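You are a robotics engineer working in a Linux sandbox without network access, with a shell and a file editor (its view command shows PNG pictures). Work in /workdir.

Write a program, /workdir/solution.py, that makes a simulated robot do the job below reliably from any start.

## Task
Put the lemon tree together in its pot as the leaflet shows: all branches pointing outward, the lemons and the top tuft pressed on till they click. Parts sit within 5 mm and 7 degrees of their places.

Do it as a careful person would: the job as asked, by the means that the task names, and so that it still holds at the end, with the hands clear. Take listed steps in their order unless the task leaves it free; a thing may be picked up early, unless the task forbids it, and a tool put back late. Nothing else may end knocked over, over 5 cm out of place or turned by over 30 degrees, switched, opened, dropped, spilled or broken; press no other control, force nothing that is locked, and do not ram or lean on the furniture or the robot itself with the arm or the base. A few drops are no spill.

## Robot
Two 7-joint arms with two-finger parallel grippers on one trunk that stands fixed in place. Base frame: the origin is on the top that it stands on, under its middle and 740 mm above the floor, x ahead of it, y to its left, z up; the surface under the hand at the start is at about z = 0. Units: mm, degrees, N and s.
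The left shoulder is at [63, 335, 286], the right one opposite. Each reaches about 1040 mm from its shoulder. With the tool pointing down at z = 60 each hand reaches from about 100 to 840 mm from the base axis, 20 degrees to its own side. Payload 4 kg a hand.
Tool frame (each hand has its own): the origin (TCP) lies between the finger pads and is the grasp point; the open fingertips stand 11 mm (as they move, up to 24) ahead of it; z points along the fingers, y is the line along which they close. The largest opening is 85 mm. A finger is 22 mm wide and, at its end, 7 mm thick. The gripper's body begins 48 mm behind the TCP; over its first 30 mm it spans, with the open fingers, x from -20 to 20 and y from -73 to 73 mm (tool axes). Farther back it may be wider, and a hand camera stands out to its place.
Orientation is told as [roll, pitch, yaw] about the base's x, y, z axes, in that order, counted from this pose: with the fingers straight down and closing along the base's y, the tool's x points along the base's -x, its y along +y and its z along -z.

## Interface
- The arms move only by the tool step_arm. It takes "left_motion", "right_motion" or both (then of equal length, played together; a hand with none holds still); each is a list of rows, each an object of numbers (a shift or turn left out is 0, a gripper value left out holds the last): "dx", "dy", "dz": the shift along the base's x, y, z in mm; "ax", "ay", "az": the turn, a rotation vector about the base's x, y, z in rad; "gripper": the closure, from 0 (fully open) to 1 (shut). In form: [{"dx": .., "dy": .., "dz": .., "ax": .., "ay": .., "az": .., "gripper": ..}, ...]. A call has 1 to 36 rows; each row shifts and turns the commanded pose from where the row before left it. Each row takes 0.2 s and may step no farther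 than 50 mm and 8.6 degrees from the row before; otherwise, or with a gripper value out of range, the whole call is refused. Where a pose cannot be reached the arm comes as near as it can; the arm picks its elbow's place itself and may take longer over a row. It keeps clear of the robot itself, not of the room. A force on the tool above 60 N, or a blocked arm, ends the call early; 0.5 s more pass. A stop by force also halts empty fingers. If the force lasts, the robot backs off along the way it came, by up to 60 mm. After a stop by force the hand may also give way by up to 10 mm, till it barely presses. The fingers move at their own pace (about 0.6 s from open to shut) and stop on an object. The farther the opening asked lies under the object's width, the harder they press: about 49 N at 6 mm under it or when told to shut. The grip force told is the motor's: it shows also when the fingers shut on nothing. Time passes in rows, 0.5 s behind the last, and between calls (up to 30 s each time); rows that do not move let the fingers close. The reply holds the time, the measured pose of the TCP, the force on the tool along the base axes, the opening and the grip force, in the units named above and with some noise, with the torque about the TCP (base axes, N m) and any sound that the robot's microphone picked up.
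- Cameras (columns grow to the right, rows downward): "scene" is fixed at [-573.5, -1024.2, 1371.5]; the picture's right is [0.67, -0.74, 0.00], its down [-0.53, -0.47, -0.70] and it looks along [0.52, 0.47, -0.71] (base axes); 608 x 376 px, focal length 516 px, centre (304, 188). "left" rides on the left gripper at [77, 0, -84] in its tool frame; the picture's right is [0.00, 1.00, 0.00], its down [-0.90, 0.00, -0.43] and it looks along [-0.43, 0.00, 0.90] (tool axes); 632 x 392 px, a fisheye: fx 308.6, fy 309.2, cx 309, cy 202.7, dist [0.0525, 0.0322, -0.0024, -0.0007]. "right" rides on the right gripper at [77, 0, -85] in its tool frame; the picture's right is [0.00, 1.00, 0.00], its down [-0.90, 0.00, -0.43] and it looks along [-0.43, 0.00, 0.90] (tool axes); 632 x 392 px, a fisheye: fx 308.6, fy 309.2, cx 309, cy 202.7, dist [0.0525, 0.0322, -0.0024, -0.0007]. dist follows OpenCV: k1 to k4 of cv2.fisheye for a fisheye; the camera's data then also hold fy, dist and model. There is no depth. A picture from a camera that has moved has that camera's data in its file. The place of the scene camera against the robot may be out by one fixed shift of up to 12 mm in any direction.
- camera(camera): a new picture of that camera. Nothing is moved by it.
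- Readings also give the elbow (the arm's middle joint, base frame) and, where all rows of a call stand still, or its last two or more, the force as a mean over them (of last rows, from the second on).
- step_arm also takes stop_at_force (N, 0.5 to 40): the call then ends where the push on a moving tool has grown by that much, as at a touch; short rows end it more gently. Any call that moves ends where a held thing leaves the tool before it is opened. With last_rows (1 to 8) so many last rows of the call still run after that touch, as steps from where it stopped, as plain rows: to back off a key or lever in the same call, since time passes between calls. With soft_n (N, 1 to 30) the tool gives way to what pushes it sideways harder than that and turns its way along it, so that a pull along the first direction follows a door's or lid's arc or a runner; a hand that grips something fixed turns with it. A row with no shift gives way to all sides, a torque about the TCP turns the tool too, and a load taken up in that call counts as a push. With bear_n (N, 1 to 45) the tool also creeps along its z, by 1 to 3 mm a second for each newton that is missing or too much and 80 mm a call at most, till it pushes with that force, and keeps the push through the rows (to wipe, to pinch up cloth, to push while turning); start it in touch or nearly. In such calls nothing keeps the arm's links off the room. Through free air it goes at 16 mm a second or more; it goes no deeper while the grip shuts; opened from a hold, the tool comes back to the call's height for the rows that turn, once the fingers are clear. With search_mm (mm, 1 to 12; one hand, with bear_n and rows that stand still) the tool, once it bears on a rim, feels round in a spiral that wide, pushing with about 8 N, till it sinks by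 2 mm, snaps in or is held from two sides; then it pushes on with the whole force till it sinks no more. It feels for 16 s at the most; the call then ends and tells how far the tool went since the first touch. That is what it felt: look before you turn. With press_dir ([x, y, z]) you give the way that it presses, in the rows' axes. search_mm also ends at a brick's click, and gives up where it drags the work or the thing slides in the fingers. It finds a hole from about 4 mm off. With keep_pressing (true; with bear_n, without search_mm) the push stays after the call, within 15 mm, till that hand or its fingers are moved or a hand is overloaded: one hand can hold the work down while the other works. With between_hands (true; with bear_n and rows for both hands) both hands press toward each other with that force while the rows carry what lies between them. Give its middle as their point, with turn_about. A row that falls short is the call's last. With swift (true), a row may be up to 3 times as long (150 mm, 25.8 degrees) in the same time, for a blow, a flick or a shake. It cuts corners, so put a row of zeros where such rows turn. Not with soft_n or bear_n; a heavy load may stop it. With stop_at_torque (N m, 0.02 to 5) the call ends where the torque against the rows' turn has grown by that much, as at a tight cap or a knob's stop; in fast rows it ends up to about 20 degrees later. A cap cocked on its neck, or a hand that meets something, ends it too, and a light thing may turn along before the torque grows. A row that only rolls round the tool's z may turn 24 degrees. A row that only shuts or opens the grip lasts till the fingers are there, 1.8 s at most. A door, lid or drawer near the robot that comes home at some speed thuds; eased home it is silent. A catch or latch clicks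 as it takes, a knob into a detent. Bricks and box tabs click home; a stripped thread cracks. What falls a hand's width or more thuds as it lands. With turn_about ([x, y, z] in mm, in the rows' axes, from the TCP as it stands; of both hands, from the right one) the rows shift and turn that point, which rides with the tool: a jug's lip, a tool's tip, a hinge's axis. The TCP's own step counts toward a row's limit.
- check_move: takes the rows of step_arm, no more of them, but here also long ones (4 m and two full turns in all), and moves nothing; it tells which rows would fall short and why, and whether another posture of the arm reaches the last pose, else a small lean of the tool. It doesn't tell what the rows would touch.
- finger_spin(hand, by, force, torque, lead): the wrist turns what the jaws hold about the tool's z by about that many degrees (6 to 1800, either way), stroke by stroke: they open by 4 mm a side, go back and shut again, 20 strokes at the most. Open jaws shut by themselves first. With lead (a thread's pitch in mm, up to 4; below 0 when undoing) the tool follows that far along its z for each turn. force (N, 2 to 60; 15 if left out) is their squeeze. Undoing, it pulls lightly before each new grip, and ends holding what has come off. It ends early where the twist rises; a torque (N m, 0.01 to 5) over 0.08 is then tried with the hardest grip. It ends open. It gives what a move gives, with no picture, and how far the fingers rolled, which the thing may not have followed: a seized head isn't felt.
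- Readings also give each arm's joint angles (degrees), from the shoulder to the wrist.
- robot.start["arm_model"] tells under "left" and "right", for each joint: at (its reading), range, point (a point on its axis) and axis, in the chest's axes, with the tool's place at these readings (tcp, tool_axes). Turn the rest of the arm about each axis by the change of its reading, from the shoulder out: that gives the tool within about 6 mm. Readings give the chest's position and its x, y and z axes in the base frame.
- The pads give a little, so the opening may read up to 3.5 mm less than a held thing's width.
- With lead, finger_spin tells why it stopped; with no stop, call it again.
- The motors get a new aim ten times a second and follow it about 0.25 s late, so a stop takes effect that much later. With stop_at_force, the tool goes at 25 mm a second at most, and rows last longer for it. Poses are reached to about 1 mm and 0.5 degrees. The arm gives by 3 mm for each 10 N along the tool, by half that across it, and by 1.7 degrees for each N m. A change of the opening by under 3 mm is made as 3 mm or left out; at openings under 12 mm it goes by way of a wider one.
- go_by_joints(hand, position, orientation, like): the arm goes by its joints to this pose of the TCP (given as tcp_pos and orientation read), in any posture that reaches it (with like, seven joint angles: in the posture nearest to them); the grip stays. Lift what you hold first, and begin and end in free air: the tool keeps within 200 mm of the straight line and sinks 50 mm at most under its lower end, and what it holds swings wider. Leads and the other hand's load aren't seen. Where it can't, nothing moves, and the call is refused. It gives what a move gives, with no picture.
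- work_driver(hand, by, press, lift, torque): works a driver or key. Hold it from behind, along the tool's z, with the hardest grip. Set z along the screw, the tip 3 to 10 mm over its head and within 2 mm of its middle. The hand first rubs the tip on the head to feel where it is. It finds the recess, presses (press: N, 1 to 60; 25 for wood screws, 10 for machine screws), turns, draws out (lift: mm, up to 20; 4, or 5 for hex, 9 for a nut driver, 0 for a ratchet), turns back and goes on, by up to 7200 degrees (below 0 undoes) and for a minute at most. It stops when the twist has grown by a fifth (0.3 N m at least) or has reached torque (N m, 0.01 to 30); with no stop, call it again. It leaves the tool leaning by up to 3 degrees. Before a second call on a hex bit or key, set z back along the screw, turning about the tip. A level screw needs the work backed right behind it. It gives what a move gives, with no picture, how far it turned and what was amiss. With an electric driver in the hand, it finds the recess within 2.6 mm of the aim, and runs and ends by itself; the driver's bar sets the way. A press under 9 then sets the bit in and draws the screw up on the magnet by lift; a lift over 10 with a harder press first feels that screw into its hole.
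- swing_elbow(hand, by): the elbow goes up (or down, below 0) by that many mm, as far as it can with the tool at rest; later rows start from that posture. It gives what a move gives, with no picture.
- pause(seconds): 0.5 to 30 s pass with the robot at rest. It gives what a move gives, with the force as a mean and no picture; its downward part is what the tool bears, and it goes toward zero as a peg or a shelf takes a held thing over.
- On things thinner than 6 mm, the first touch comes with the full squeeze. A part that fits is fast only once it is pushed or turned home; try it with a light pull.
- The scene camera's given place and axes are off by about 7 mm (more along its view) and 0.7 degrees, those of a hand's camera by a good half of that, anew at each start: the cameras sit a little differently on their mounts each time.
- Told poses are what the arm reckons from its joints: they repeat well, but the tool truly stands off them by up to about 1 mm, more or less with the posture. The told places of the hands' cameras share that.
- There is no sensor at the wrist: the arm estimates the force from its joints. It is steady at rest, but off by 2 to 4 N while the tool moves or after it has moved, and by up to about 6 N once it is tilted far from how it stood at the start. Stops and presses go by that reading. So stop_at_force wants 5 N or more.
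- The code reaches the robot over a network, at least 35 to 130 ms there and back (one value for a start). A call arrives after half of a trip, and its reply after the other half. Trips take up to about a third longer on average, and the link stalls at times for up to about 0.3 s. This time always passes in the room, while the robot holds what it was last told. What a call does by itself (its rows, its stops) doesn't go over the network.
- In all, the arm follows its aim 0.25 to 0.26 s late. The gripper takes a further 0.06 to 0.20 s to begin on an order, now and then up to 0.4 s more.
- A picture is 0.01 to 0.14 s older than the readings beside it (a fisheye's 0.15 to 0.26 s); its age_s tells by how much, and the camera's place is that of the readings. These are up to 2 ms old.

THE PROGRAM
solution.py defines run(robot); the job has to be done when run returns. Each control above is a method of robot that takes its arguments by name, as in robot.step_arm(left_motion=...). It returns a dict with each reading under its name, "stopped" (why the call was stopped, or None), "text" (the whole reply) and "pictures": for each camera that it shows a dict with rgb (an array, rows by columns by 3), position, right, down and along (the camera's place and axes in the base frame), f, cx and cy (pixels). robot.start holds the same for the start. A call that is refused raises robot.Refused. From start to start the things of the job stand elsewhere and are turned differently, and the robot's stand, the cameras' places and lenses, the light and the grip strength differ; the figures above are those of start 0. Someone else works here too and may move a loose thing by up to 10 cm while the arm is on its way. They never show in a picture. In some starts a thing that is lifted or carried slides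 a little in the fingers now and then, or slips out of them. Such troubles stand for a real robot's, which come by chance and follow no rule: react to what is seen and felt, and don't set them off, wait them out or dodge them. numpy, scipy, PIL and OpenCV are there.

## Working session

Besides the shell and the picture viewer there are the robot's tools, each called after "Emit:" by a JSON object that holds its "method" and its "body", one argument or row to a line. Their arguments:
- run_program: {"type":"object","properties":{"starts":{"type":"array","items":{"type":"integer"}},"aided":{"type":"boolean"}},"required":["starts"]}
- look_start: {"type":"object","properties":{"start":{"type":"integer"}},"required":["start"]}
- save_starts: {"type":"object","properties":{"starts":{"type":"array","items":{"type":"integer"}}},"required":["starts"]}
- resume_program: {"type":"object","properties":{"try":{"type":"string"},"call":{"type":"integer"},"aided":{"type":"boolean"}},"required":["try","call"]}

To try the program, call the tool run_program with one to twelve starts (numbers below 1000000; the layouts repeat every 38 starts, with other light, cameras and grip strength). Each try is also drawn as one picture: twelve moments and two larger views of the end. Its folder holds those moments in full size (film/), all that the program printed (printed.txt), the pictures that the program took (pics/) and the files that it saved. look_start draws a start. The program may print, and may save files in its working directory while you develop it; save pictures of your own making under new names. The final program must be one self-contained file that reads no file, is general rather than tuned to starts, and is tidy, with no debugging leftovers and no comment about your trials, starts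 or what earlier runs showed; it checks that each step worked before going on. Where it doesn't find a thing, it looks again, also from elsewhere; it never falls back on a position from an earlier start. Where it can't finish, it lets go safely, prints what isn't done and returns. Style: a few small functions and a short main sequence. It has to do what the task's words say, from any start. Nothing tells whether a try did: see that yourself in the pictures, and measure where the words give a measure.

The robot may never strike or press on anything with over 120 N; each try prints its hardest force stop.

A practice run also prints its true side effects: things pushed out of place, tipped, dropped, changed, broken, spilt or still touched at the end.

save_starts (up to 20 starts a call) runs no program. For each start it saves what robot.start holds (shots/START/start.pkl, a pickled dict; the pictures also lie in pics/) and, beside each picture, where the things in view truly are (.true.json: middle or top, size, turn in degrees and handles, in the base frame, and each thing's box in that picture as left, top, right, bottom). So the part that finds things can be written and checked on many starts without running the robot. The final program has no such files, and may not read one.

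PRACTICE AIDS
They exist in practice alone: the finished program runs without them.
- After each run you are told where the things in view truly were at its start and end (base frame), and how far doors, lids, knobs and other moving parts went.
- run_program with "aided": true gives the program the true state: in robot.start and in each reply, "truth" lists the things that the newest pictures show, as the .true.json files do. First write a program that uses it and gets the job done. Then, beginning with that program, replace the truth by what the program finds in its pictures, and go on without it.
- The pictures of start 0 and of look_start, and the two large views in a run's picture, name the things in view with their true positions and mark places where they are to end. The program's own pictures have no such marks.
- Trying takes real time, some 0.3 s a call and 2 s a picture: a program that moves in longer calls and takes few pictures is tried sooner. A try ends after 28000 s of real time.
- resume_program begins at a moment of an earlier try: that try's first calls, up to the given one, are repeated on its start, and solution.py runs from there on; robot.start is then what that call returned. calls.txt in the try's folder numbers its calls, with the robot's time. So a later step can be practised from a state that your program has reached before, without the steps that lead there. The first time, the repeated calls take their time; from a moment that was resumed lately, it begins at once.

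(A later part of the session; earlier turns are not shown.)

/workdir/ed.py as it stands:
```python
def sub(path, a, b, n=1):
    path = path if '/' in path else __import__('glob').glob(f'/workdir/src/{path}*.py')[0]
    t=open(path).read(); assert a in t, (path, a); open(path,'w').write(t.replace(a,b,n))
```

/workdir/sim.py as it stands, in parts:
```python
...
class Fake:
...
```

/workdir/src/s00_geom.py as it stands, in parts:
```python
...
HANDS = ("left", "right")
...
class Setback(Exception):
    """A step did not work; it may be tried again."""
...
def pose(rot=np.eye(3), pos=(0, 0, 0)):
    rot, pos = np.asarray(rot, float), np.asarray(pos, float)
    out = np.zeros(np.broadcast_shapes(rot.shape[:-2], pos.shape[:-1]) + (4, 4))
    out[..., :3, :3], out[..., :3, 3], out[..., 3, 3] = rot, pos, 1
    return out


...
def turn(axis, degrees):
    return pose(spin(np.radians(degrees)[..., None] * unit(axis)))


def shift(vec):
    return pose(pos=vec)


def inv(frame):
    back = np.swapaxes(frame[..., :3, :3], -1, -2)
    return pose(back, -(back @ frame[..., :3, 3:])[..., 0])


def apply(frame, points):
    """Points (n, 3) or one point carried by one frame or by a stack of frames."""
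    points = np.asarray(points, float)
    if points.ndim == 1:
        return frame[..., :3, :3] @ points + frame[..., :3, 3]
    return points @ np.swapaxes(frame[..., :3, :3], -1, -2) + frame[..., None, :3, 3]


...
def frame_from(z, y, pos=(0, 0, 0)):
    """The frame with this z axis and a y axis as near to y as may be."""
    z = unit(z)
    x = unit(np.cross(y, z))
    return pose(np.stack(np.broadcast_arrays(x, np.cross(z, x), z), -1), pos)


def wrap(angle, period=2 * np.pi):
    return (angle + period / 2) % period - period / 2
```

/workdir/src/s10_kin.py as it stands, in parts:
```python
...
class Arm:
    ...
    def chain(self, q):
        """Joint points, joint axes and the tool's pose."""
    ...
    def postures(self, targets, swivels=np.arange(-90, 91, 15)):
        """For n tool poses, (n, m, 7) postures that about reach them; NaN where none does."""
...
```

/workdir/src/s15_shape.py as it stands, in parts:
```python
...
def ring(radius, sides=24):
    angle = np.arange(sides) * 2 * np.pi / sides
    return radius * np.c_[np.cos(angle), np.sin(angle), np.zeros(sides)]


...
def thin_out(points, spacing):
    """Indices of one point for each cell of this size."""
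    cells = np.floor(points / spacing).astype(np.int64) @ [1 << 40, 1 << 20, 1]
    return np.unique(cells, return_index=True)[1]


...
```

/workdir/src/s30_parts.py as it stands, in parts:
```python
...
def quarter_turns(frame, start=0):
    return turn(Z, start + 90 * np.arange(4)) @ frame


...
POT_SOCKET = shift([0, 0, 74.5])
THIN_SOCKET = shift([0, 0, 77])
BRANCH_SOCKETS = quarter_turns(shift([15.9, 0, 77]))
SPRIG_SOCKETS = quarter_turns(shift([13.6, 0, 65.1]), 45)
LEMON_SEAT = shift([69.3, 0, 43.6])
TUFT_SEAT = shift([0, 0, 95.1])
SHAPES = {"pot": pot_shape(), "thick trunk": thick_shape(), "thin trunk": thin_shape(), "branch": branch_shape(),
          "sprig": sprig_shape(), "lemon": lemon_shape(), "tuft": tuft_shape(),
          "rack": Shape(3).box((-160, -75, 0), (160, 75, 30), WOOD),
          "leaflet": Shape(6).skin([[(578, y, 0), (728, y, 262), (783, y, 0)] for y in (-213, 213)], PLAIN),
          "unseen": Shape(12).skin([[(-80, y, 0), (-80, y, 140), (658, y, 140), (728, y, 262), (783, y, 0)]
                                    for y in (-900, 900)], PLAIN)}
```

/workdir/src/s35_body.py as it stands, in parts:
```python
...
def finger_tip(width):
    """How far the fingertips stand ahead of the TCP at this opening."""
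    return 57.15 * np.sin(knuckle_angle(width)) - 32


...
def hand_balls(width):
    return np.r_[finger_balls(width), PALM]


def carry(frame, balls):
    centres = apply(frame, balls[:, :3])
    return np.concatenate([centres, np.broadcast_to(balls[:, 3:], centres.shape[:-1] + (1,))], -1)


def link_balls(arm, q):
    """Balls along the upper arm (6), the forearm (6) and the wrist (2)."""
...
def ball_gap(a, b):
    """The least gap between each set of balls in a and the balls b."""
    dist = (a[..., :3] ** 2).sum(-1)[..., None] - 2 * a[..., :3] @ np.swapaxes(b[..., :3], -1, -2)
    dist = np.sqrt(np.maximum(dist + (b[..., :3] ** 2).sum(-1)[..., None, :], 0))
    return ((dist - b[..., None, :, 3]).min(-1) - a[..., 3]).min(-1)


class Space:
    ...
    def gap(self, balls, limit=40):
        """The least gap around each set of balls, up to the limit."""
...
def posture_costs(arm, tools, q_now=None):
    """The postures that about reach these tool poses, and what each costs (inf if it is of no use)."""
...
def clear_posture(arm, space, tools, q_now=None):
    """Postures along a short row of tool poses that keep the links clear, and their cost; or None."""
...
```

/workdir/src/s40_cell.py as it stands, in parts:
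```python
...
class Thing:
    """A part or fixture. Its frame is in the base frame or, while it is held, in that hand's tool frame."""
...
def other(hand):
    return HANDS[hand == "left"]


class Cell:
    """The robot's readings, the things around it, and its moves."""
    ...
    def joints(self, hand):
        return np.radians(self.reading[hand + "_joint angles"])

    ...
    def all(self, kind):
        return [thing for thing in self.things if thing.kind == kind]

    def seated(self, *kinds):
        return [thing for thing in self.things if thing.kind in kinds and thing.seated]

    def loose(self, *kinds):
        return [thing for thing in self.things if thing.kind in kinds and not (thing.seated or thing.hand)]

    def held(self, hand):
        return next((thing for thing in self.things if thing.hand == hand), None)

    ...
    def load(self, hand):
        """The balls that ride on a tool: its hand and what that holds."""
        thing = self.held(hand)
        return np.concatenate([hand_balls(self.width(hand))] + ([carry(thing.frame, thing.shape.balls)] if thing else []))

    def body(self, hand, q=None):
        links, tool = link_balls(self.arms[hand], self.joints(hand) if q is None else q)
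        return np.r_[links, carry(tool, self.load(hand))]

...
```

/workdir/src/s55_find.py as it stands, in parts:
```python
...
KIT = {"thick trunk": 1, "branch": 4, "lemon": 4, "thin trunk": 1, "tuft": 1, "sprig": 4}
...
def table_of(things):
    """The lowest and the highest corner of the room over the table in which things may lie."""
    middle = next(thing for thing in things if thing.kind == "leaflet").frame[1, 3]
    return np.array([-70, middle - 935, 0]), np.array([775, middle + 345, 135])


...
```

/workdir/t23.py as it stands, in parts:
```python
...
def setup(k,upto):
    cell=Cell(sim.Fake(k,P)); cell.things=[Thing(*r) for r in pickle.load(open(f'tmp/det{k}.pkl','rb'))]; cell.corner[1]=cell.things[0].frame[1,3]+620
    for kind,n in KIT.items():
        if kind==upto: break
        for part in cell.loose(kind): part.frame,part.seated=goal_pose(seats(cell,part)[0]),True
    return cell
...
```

```bash
cd /workdir
cat > src/s65_plan.py <<'E'
from s60_look import *


# ---------------------------------------------------------------- grasps and seats

# Where a part may be held: middle, axis, width and cost.
HOLDS = {"thick trunk": [((0, 0, 66.5), Z, 47.5, 0), ((0, 0, 26), Z, 21, 0.5)],
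         "thin trunk": [((0, 0, 54.7), Z, 41.6, 0), ((0, 0, 80), Z, 12.2, 1), ((0, 0, 14), Z, 15.3, 1)],
         "branch": [((x, 0, 34), X, 11.2, abs(x - 24) / 20) for x in (16, 24, 34, 44)],
         "sprig": [((14, 0, 41.1), (0.88, 0, 0.47), 9.5, 0.6), ((21, 0, 44.2), (0.93, 0, 0.37), 9.5, 0),
                   ((29, 0, 47.1), (0.95, 0, 0.32), 9.5, 0.3)],
         "lemon": [((0, 0, 29), Z, 44.6, 0)],
         "tuft": [((0, 0, 16), Z, 15.8, 0)]}
# The square pegs serve as holds while a part passes from hand to hand.
PEGS = {"thick trunk": ((0, 0, -18), Z, 14, 0), "thin trunk": ((0, 0, -9), Z, 10, 0),
        "branch": ((0, 0, 11), Z, 7.8, 0), "sprig": ((0, 0, 11), Z, 7.8, 0)}
UPRIGHT = {"branch": turn(Y, 8), "sprig": turn(Y, 20)}
OPENING = 16
HOVER = 11
ANY_TURN = turn(Z, np.arange(0, 360, 30))
# What takes a part, the part's frames there, and how deep it goes in.
SEATS = {"thick trunk": ("pot", quarter_turns(POT_SOCKET), 33.5),
         "branch": ("thick trunk", BRANCH_SOCKETS @ shift(-20 * Z), 20),
         "lemon": ("branch", LEMON_SEAT @ ANY_TURN, 12.8),
         "thin trunk": ("thick trunk", quarter_turns(THIN_SOCKET @ shift(2.3 * Z)), 19.7),
         "tuft": ("thin trunk", TUFT_SEAT @ ANY_TURN, 14),
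         "sprig": ("thin trunk", SPRIG_SOCKETS @ shift(-20 * Z), 20)}
Goal = collections.namedtuple("Goal", "owner frame cost")
Grasps = collections.namedtuple("Grasps", "frames widths costs by_peg")


@functools.cache
def grasps(kind):
    """Tool poses in a part's frame that hold it and touch it nowhere else."""
    surface, angles, rows = cKDTree(SHAPES[kind].points), np.arange(0, 360, 15), []
    roll, pitch = (v.ravel() for v in np.meshgrid(angles, angles))
    for hold in filter(None, [*HOLDS[kind], PEGS.get(kind)]):
        middle, axis, width, cost = hold
        # A peg or a curved stem that is gripped askew rolls flat between the pads.
        by_peg = hold is PEGS.get(kind)
        skew = abs(wrap(roll, 90)) / 15 * (by_peg or kind in UPRIGHT)
        edgewise = (abs(wrap(roll, 180)) > 45) * (kind in UPRIGHT and not by_peg)
        for bite, shallow in ((15, 0), (8, 1), (4.5, 3))[:2 + (width < 16)]:
            frames = frame_from(axis, Y, middle) @ turn(Z, roll) @ turn(Y, pitch) @ shift((bite - finger_tip(width)) * Z)
            good = skew < 1.5
            for opening, back, need in ((3, 0, -0.5), (OPENING, 0, 3), (OPENING, 14, 3), (OPENING, 28, 3)):
                balls = carry(frames[good] @ shift(-back * Z), hand_balls(width + opening))
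                good[good] = (surface.query(balls[..., :3], distance_upper_bound=25)[0] - balls[..., 3]).min(-1) > need
            rows.append([v[good] for v in np.broadcast_arrays(np.arange(len(good)), width, cost + shallow + 2 * skew + 1.5 * edgewise, by_peg)])
            rows[-1][0] = frames[good]
    return Grasps(*map(np.concatenate, zip(*rows)))


def seats(cell, part):
    """The free places for a part on the tree."""
    host, frames, _ = SEATS[part.kind]
    taken = [thing.frame[:3, 3] for thing in cell.seated(part.kind)]
    return [Goal(owner, frame, 0) for owner in cell.all(host) if owner.seated or host == "pot" for frame in frames
            if all(np.linalg.norm((owner.frame @ frame)[:3, 3] - place) > 12 for place in taken)]


def spots(cell, part):
    """Free places on the table, where a part may be laid as it lay before or, better, stood upright."""
    low, high = table_of(cell.things)
    places = np.stack(np.meshgrid(np.arange(180, 541, 20), np.arange(-480, 481, 20), 0.0), -1).reshape(-1, 3)
    taken = [apply(thing.frame, thing.shape.points) for thing in cell.things if not thing.hand]
    taken += [apply(cell.all("pot")[0].frame, ring(150)), *(apply(shift(arm.shoulder), ring(80)) for arm in cell.arms.values())]
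    room = cKDTree(np.concatenate(taken)[:, :2]).query(places[:, :2])[0]
    room = np.minimum(room, np.minimum(places - low, high - places)[:, 1] - 30)
    order, goals = np.argsort(-room), []
    for tilt, cost in ((part.lay if part.hand else part.frame, 3), (UPRIGHT.get(part.kind), 0))[:1 + (part.kind in UPRIGHT)]:
        points = apply(tilt, part.shape.points)
        grounded = shift(-np.r_[points[:, :2].mean(0), points[:, 2].min()]) @ tilt
        goals += [Goal(None, frame, cost + frame[0, 2] + 200 / max(room[i], 20))
                  for i in order[np.sort(thin_out(places[order], 150))[:3]] for frame in shift(places[i]) @ ANY_TURN @ grounded]
    return goals


def goal_pose(goal):
    return goal.owner.frame @ goal.frame if goal.owner else goal.frame


def pick_path(tool):
    """The tool's poses for a pick: waiting above, backed off, gripping, lifted."""
    backed = tool @ shift(-30 * Z)
    return np.stack([shift(30 * Z) @ backed, backed, tool, shift(55 * Z) @ tool], -3)


def pass_path(tool):
    """The tool's poses as it takes a part from the other hand or leaves it there: waiting, backed off, gripping."""
    return tool @ shift(np.outer([-65, -30, 0], Z))


def place_path(kind, goal, grasp):
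    """The tool's poses for a placing: waiting, hovering, letting go, backed off, away."""
    frame = goal_pose(goal)
    if goal.owner:
        hover = frame @ shift((SEATS[kind][2] + HOVER) * Z)
        waiting = hover @ shift((28, 0, 12) if kind == "sprig" else (0, 0, 30))
    else:
        hover, waiting = shift(20 * Z) @ frame, shift(55 * Z) @ frame
    backed = frame @ grasp @ shift(-30 * Z)
    away = shift(15 * Z) @ backed @ shift(-25 * Z)
    return np.stack([waiting @ grasp, hover @ grasp, frame @ grasp, backed, away], -3)


# ---------------------------------------------------------------- planning a part's way to its seat

PASS_COST = 6
Pick = collections.namedtuple("Pick", "cost part hand grasp width postures")
Place = collections.namedtuple("Place", "cost goal postures")
Take = collections.namedtuple("Take", "cost grasp width")


def cheapest(plans):
    return min(filter(None, plans), key=lambda plan: plan.cost, default=None)


def path_gap(space, path, width):
    """The least gap around the opened hand along a path."""
    halves = pose(path[1:, :3, :3], (path[1:, :3, 3] + path[:-1, :3, 3]) / 2)
    return space.gap(carry(np.r_[path, halves], hand_balls(width + OPENING)), 10).min()


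def crowding(gaps, need):
    return np.where(gaps > need, 12 / np.maximum(gaps, 1) - 1.2, np.inf)


def rough_costs(cell, hand, tools):
    """What the best posture for each tool pose costs, with a dislike of a hand that lies flat and of what was tried."""
    batches = np.array_split(tools, len(tools) // 1000 + 1)
    costs = np.concatenate([posture_costs(cell.arms[hand], batch)[1].min(1) for batch in batches])
    for tool in (tool for by, tool in cell.tried if by == hand):
        costs += 3 * (abs(tools - tool)[:, :3] < (0.4, 0.4, 0.4, 15)).all((1, 2))
    return costs + 4 * (tools[:, 2, 2] + 1) ** 2


class Placing:
    """Ways for a hand that holds a part to put it at one of these goals."""

    def __init__(self, cell, part, goals, need):
        self.cell, self.kind, self.goals, self.need = cell, part.kind, goals, need
        self.space, self.targets = cell.space("left", [part], alone=True), np.array([goal_pose(goal) for goal in goals])

    def costs(self, hand, frames):
        tools = (self.targets @ frames[:, None]).reshape(-1, 4, 4)
        return rough_costs(self.cell, hand, tools).reshape(len(frames), -1) + [goal.cost for goal in self.goals]

    def guess(self, hand, rows):
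        """What the first few of these grasps will cost at least."""
        known, costs = grasps(self.kind), np.full(len(rows), np.inf)
        first = np.flatnonzero(~known.by_peg[rows] | (self.goals[0].owner is None))[:max(60, 6000 // len(self.goals))]
        if len(first):
            costs[first] = self.costs(hand, known.frames[rows[first]]).min(1)
        return costs

    def plan(self, hand, grasp, width):
        rough, best = self.costs(hand, grasp[None])[0], None
        for i in np.argsort(rough)[:min(12, np.isfinite(rough).sum())]:
            if best and best.cost <= rough[i]:
                break
            path = place_path(self.kind, self.goals[i], grasp)
            cost = rough[i] + crowding(path_gap(self.space, path, width), self.need)
            if cost < (best.cost if best else np.inf):
                found = clear_posture(self.cell.arms[hand], self.space, path, self.cell.joints(hand))
                best = Place(cost, self.goals[i], found[0]) if found else best
        return best


class Passing:
    """Ways for a hand that holds a part to give it to the other, which then places it or gives it back in a better grasp."""

    def __init__(self, placing):
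        self.known, self.takes = grasps(placing.kind), {}
        frames, widths, costs, by_peg = self.known
        rows = np.argsort(costs + 4 * (frames[:, 2, 2] + 1) ** 2)
        for hand in HANDS:
            bounds = costs[rows] + placing.guess(hand, rows)
            plans = ((i, placing.plan(hand, frames[i], widths[i])) for i in rows[np.argsort(bounds)[:min(90, np.isfinite(bounds).sum())]])
            self.takes[hand] = sorted((Take(costs[i] + plan.cost, frames[i], widths[i]) for i, plan in plans if plan), key=lambda take: take.cost)[:40]
        spare = np.flatnonzero(by_peg & (costs == 0))[::2]
        onward = {hand: [(i, self.plan(hand, frames[i], widths[i])) for i in spare] for hand in HANDS}
        for hand in HANDS:
            self.takes[hand] += [Take(plan.cost, frames[i], widths[i]) for i, plan in onward[hand] if plan]

    def guess(self, hand, rows):
        return PASS_COST + 1.5 * ~self.known.by_peg[rows]

    def options(self, hand, grasp, width):
        """The grasps by which the other hand can take the part from this one, the best first."""
        giver, options = carry(grasp @ shift(np.outer([0, -20], Z)), bulky_hand(width)).reshape(-1, 4), []
        for take in self.takes[other(hand)]:
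            room = ball_gap(carry(take.grasp, bulky_hand(take.width)), giver)
            if room > 3:
                options.append(take._replace(cost=PASS_COST + take.cost + crowding(min(room, 10), 3)))
        return sorted(options, key=lambda take: take.cost)

    def plan(self, hand, grasp, width):
        return cheapest(self.options(hand, grasp, width))


@functools.cache
def bulky_hand(width):
    """The opened hand, with room to spare around its body."""
    balls = hand_balls(width + OPENING)
    return balls + np.outer(balls[:, 2] < -60, (0, 0, 0, 7))


def best_pick(cell, part, onward, need):
    """The best way for either hand to pick a part up so that it can then go on in this way; or None."""
    frames, widths, costs, _ = grasps(part.kind)
    space, tools, choices, best = cell.space("left", [part], alone=True), part.frame @ frames, [], None
    costs = np.where(tools[:, 2, 2] < 0.1, costs, np.inf)
    for width in np.unique(widths[np.isfinite(costs)]):
        rows = np.isfinite(costs) & (widths == width)
        costs[rows] += crowding(space.gap(carry(tools[rows], hand_balls(width + OPENING)), 10), need)
    usable = np.flatnonzero(np.isfinite(costs))
    for hand in HANDS if len(usable) else ():
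        picking = costs[usable] + rough_costs(cell, hand, tools[usable])
        order = np.argsort(picking)[:np.isfinite(picking).sum()]
        choices += [(a + b, a, i, hand) for a, b, i in zip(picking[order], onward.guess(hand, usable[order]), usable[order])]
    for bound, cost, i, hand in sorted(choices)[:200]:
        if bound + 0.3 >= (best.cost if best else np.inf):
            break
        path = pick_path(tools[i])
        found = path_gap(space, path, widths[i]) > need and clear_posture(cell.arms[hand], space, path, cell.joints(hand))
        plan = found and onward.plan(hand, frames[i], widths[i])
        if plan:
            best = cheapest([best, Pick(cost + plan.cost, part, hand, frames[i], widths[i], found[0])])
    return best


def pick_for_seat(cell, parts, need):
    """The best pick of one of these parts that leads to a seat, at once or by way of the other hand."""
    goals = seats(cell, parts[0])
    best = cheapest(best_pick(cell, part, Placing(cell, part, goals, need), need) for part in parts)
    if best and best.cost < PASS_COST + 3:
        return best
    passing = Passing(Placing(cell, parts[0], goals, need))
    return cheapest([best, *(best_pick(cell, part, passing, need) for part in parts)])


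def pick_for_spot(cell, parts, need):
    """The best pick of one of these parts that leads to a free spot on the table."""
    return cheapest(best_pick(cell, part, Placing(cell, part, spots(cell, part), need), need) for part in parts)


def meeting(cell, hand, takes):
    """Where the hands meet for one of these takes: the giver's postures and the taker's pick."""
    part, taker, count = cell.held(hand), other(hand), 2000
    space = cell.space(hand, alone=True)
    for take in takes[:6]:
        frames = pose(Rotation.random(count, cell.rng).as_matrix(), cell.rng.uniform((200, -300, 180), (520, 300, 450), (count, 3)))
        tools = {hand: frames @ inv(part.frame), taker: frames @ take.grasp}
        costs = frames[:, 2, 3] / 150 + sum(posture_costs(cell.arms[h], tools[h], cell.joints(h))[1].min(1) for h in HANDS)
        for i in np.argsort(costs)[:min(80, np.isfinite(costs).sum())]:
            paths = {hand: pass_path(tools[hand][i])[::-1], taker: pass_path(tools[taker][i])}
            if min(space.gap(carry(paths[h], cell.load(h))).min() for h in HANDS) < 39:
                continue
            found = {h: clear_posture(cell.arms[h], space, paths[h], cell.joints(h)) for h in HANDS}
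            if all(found.values()) and all(ball_gap(link_balls(cell.arms[h], found[h][0])[0],
                                                    cell.body(other(h), found[other(h)][0]).reshape(-1, 4)).min() > 30 for h in HANDS):
                return found[hand][0], Pick(take.cost, part, taker, take.grasp, take.width, found[taker][0])
    raise Setback(f"no place to pass the {part.kind} on")
E
python3 - <<'E'
from ed import sub
sub('s65','''            rows.append([v[good] for v in np.broadcast_arrays(np.arange(len(good)), width, cost + shallow + 2 * skew + 1.5 * edgewise, by_peg)])
            rows[-1][0] = frames[good]
''','''            costs = (cost + shallow + 2 * skew + 1.5 * edgewise)[good]
            rows.append((frames[good], np.full(len(costs), width), costs, np.full(len(costs), by_peg)))
''')
sub('s40',"return np.r_[links, carry(tool, self.load(hand))]","return np.concatenate([links, carry(tool, self.load(hand))], -2)")
E
cat > t11.py <<'E'
from t5 import *
import s65_plan as P, sim
from s65_plan import *
for k in map(int,sys.argv[1:]):
    fake=sim.Fake(k,P); cell=Cell(fake); cell.things=[Thing(*r) for r in pickle.load(open(f'tmp/det{k}.pkl','rb'))]; cell.corner[1]=cell.things[0].frame[1,3]+620
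    out=[]; t0=time.process_time(); tilt=lambda T:round(np.degrees(np.arccos(np.clip(-T[2,2],-1,1))))
    for kind,n in KIT.items():
        for _ in range(n):
            t1=time.process_time()
            b=pick_for_seat(cell,cell.loose(kind),2.5); s=''
            if not b: b=pick_for_seat(cell,cell.loose(kind),.3); s=' TIGHT'
            if not b:
                part=cell.loose(kind)[0]; out.append(f'{kind[:4]} NONE{part.middle().round()}'); part.frame,part.seated=goal_pose(seats(cell,part)[0]),True; continue
            part,hand,grasp,width=b.part,b.hand,b.grasp,b.width; pl=Placing(cell,part,seats(cell,part),.3); s=f'{kind[:4]}{s} {b.cost:.0f} {hand[0]}{width:.0f}/{tilt(part.frame@grasp)}'; many=False
            for _ in range(4):
                p=pl.plan(hand,grasp,width)
                if p and p.cost<PASS_COST+1: break
                o=Passing(pl).options(hand,grasp,width)
                if p and (not o or p.cost<o[0].cost): break
                part.frame,part.hand=inv(grasp),hand; many=True
                try: q,pk=meeting(cell,hand,o)
                except Setback: s+=' NOMEET'; part.hand=None; break
                T=cell.arms[hand].chain(q[0])[2]; hand,grasp,width=pk.hand,pk.grasp,pk.width; part.hand=None
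                s+=f' >{hand[0]}{width:.0f}(z{T[2,3]:.0f} t{tilt(T)},{tilt(cell.arms[hand].chain(pk.postures[0])[2])})'
            g=p.goal if p else seats(cell,part)[0]; s+=f' /{tilt(goal_pose(g)@grasp)} {time.process_time()-t1:.0f}s'
            if b.cost>5 or many: out.append(s)
            part.frame,part.seated=goal_pose(g),True
    print(k,round(time.process_time()-t0),'s',', '.join(out),flush=True)
E
export OMP_NUM_THREADS=1 OPENBLAS_NUM_THREADS=1; (python3 t11.py 1 2 3 4 6 7 > tmp/a.txt 2>&1 &  python3 t11.py 9 11 13 15 18 19 > tmp/b.txt 2>&1; wait); cat tmp/a.txt tmp/b.txt
```

```text
1 35 s thic 5 r48/12 /90 2s, thin 8 l12/41 /60 3s
2 34 s thin 7 r42/15 >l42(z358 t95,33) /0 8s, spri NONE[322.  31.  19.]
3 64 s thin 7 l12/41 /60 3s, spri 8 l8/14 >r10(z410 t83,58) /8 15s, spri 12 l8/25 >r10(z253 t26,41) /11 13s
4 57 s thic 8 r21/55 >l48(z237 t106,103) /15 12s, bran 9 r11/17 /15 4s, spri 12 l8/25 >r10(z229 t31,40) /11 10s
6 48 s spri 13 l10/2 >r8(z323 t95,51) >l10(z251 t51,105) /8 15s, spri NONE[ 366. -262.   19.]
7 62 s thin 8 l12/26 /75 3s, spri 6 l10/22 /15 10s, spri 9 r10/37 /17 9s
9 40 s spri 18 l10/6 >r8(z325 t32,67) >l10(z253 t95,96) /8 8s
11 29 s spri 9 r10/33 /16 2s
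13 30 s thin 7 l12/44 /60 1s, spri 10 r8/34 >l10(z292 t124,41) /8 5s
15 45 s bran 7 r8/40 >l11(z288 t61,119) /0 8s, thin 9 r12/43 /60 2s, spri 13 r8/42 >l10(z217 t37,58) /16 9s, spri 17 r10/7 >l8(z426 t86,23) >r10(z276 t15,54) /8 7s
18 50 s spri 12 r8/25 >l10(z235 t14,70) /11 9s
19 44 s spri 15 r10/15 >l8(z236 t95,81) >r10(z312 t87,43) /8 15s, spri 21 l10/19 >r8(z226 t45,76) >l10(z416 t91,67) /8 8s
```

```bash
cd /workdir && ls src && cat > t25.py <<'E'
from t23 import *
for k,xy in ((2,(322,31)),(6,(366,-262))):
  for upto in ('thick trunk','sprig'):
    cell=setup(k,upto); part=min(cell.loose('sprig'),key=lambda p:np.hypot(*(p.middle()[:2]-xy)))
    frames,widths,costs,peg=grasps('sprig'); space=cell.space('left',[part],True); tools=part.frame@frames
    ok=tools[:,2,2]<.1; g=np.array([space.gap(carry(t,hand_balls(w+OPENING))[None],10)[0] if o else -9 for t,w,o in zip(tools,widths,ok)])
    pg=np.array([path_gap(space,pick_path(t),w) if x>0 else -9 for t,w,x in zip(tools,widths,g)])
    print(k,upto,len(frames),ok.sum(),np.sort(g)[-5:],(pg>.3).sum(),(pg>2.5).sum(),[(t.kind,int(cKDTree(apply(t.frame,t.shape.points)).query(apply(part.frame,part.shape.points))[0].min())) for t in cell.things if t is not part and np.linalg.norm(t.middle()-part.middle())<220])
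    b=pick_for_spot(cell,[part],2.5) or pick_for_spot(cell,[part],.3); print('  spot',b and (round(b.cost,1),b.width))
E
export OMP_NUM_THREADS=1 OPENBLAS_NUM_THREADS=1; time python3 t25.py
```

```text
s00_geom.py
s10_kin.py
s15_shape.py
s20_view.py
s25_fit.py
s30_parts.py
s35_body.py
s40_cell.py
s45_colour.py
s55_find.py
s60_look.py
s65_plan.py
s70_act.py
2 thick trunk 1924 918 [0.62 0.64 0.64 1.13 4.34] 6 1 [('rack', 15), ('pot', 101), ('branch', 73), ('thin trunk', 0), ('thick trunk', 55), ('tuft', 90)]
  spot (np.float64(11.6), np.float64(7.8))
2 sprig 1924 918 [-1.67 -1.27 -0.77 -0.77 -0.73] 0 0 [('rack', 15), ('pot', 101), ('branch', 128)]
  spot None
6 thick trunk 1924 974 [5.3  6.94 6.94 7.79 7.79] 38 22 [('rack', 5), ('pot', 45), ('sprig', 78), ('sprig', 104), ('tuft', 121)]
  spot (np.float64(11.0), np.float64(9.5))
6 sprig 1924 974 [-4.39 -3.93 -3.71 -3.36 -1.15] 0 0 [('rack', 5), ('pot', 45), ('lemon', 144), ('sprig', 78), ('branch', 130), ('thick trunk', 102), ('branch', 106), ('sprig', 104)]
  spot None
real	0m9.374s
user	0m9.166s
sys	0m0.120s
```

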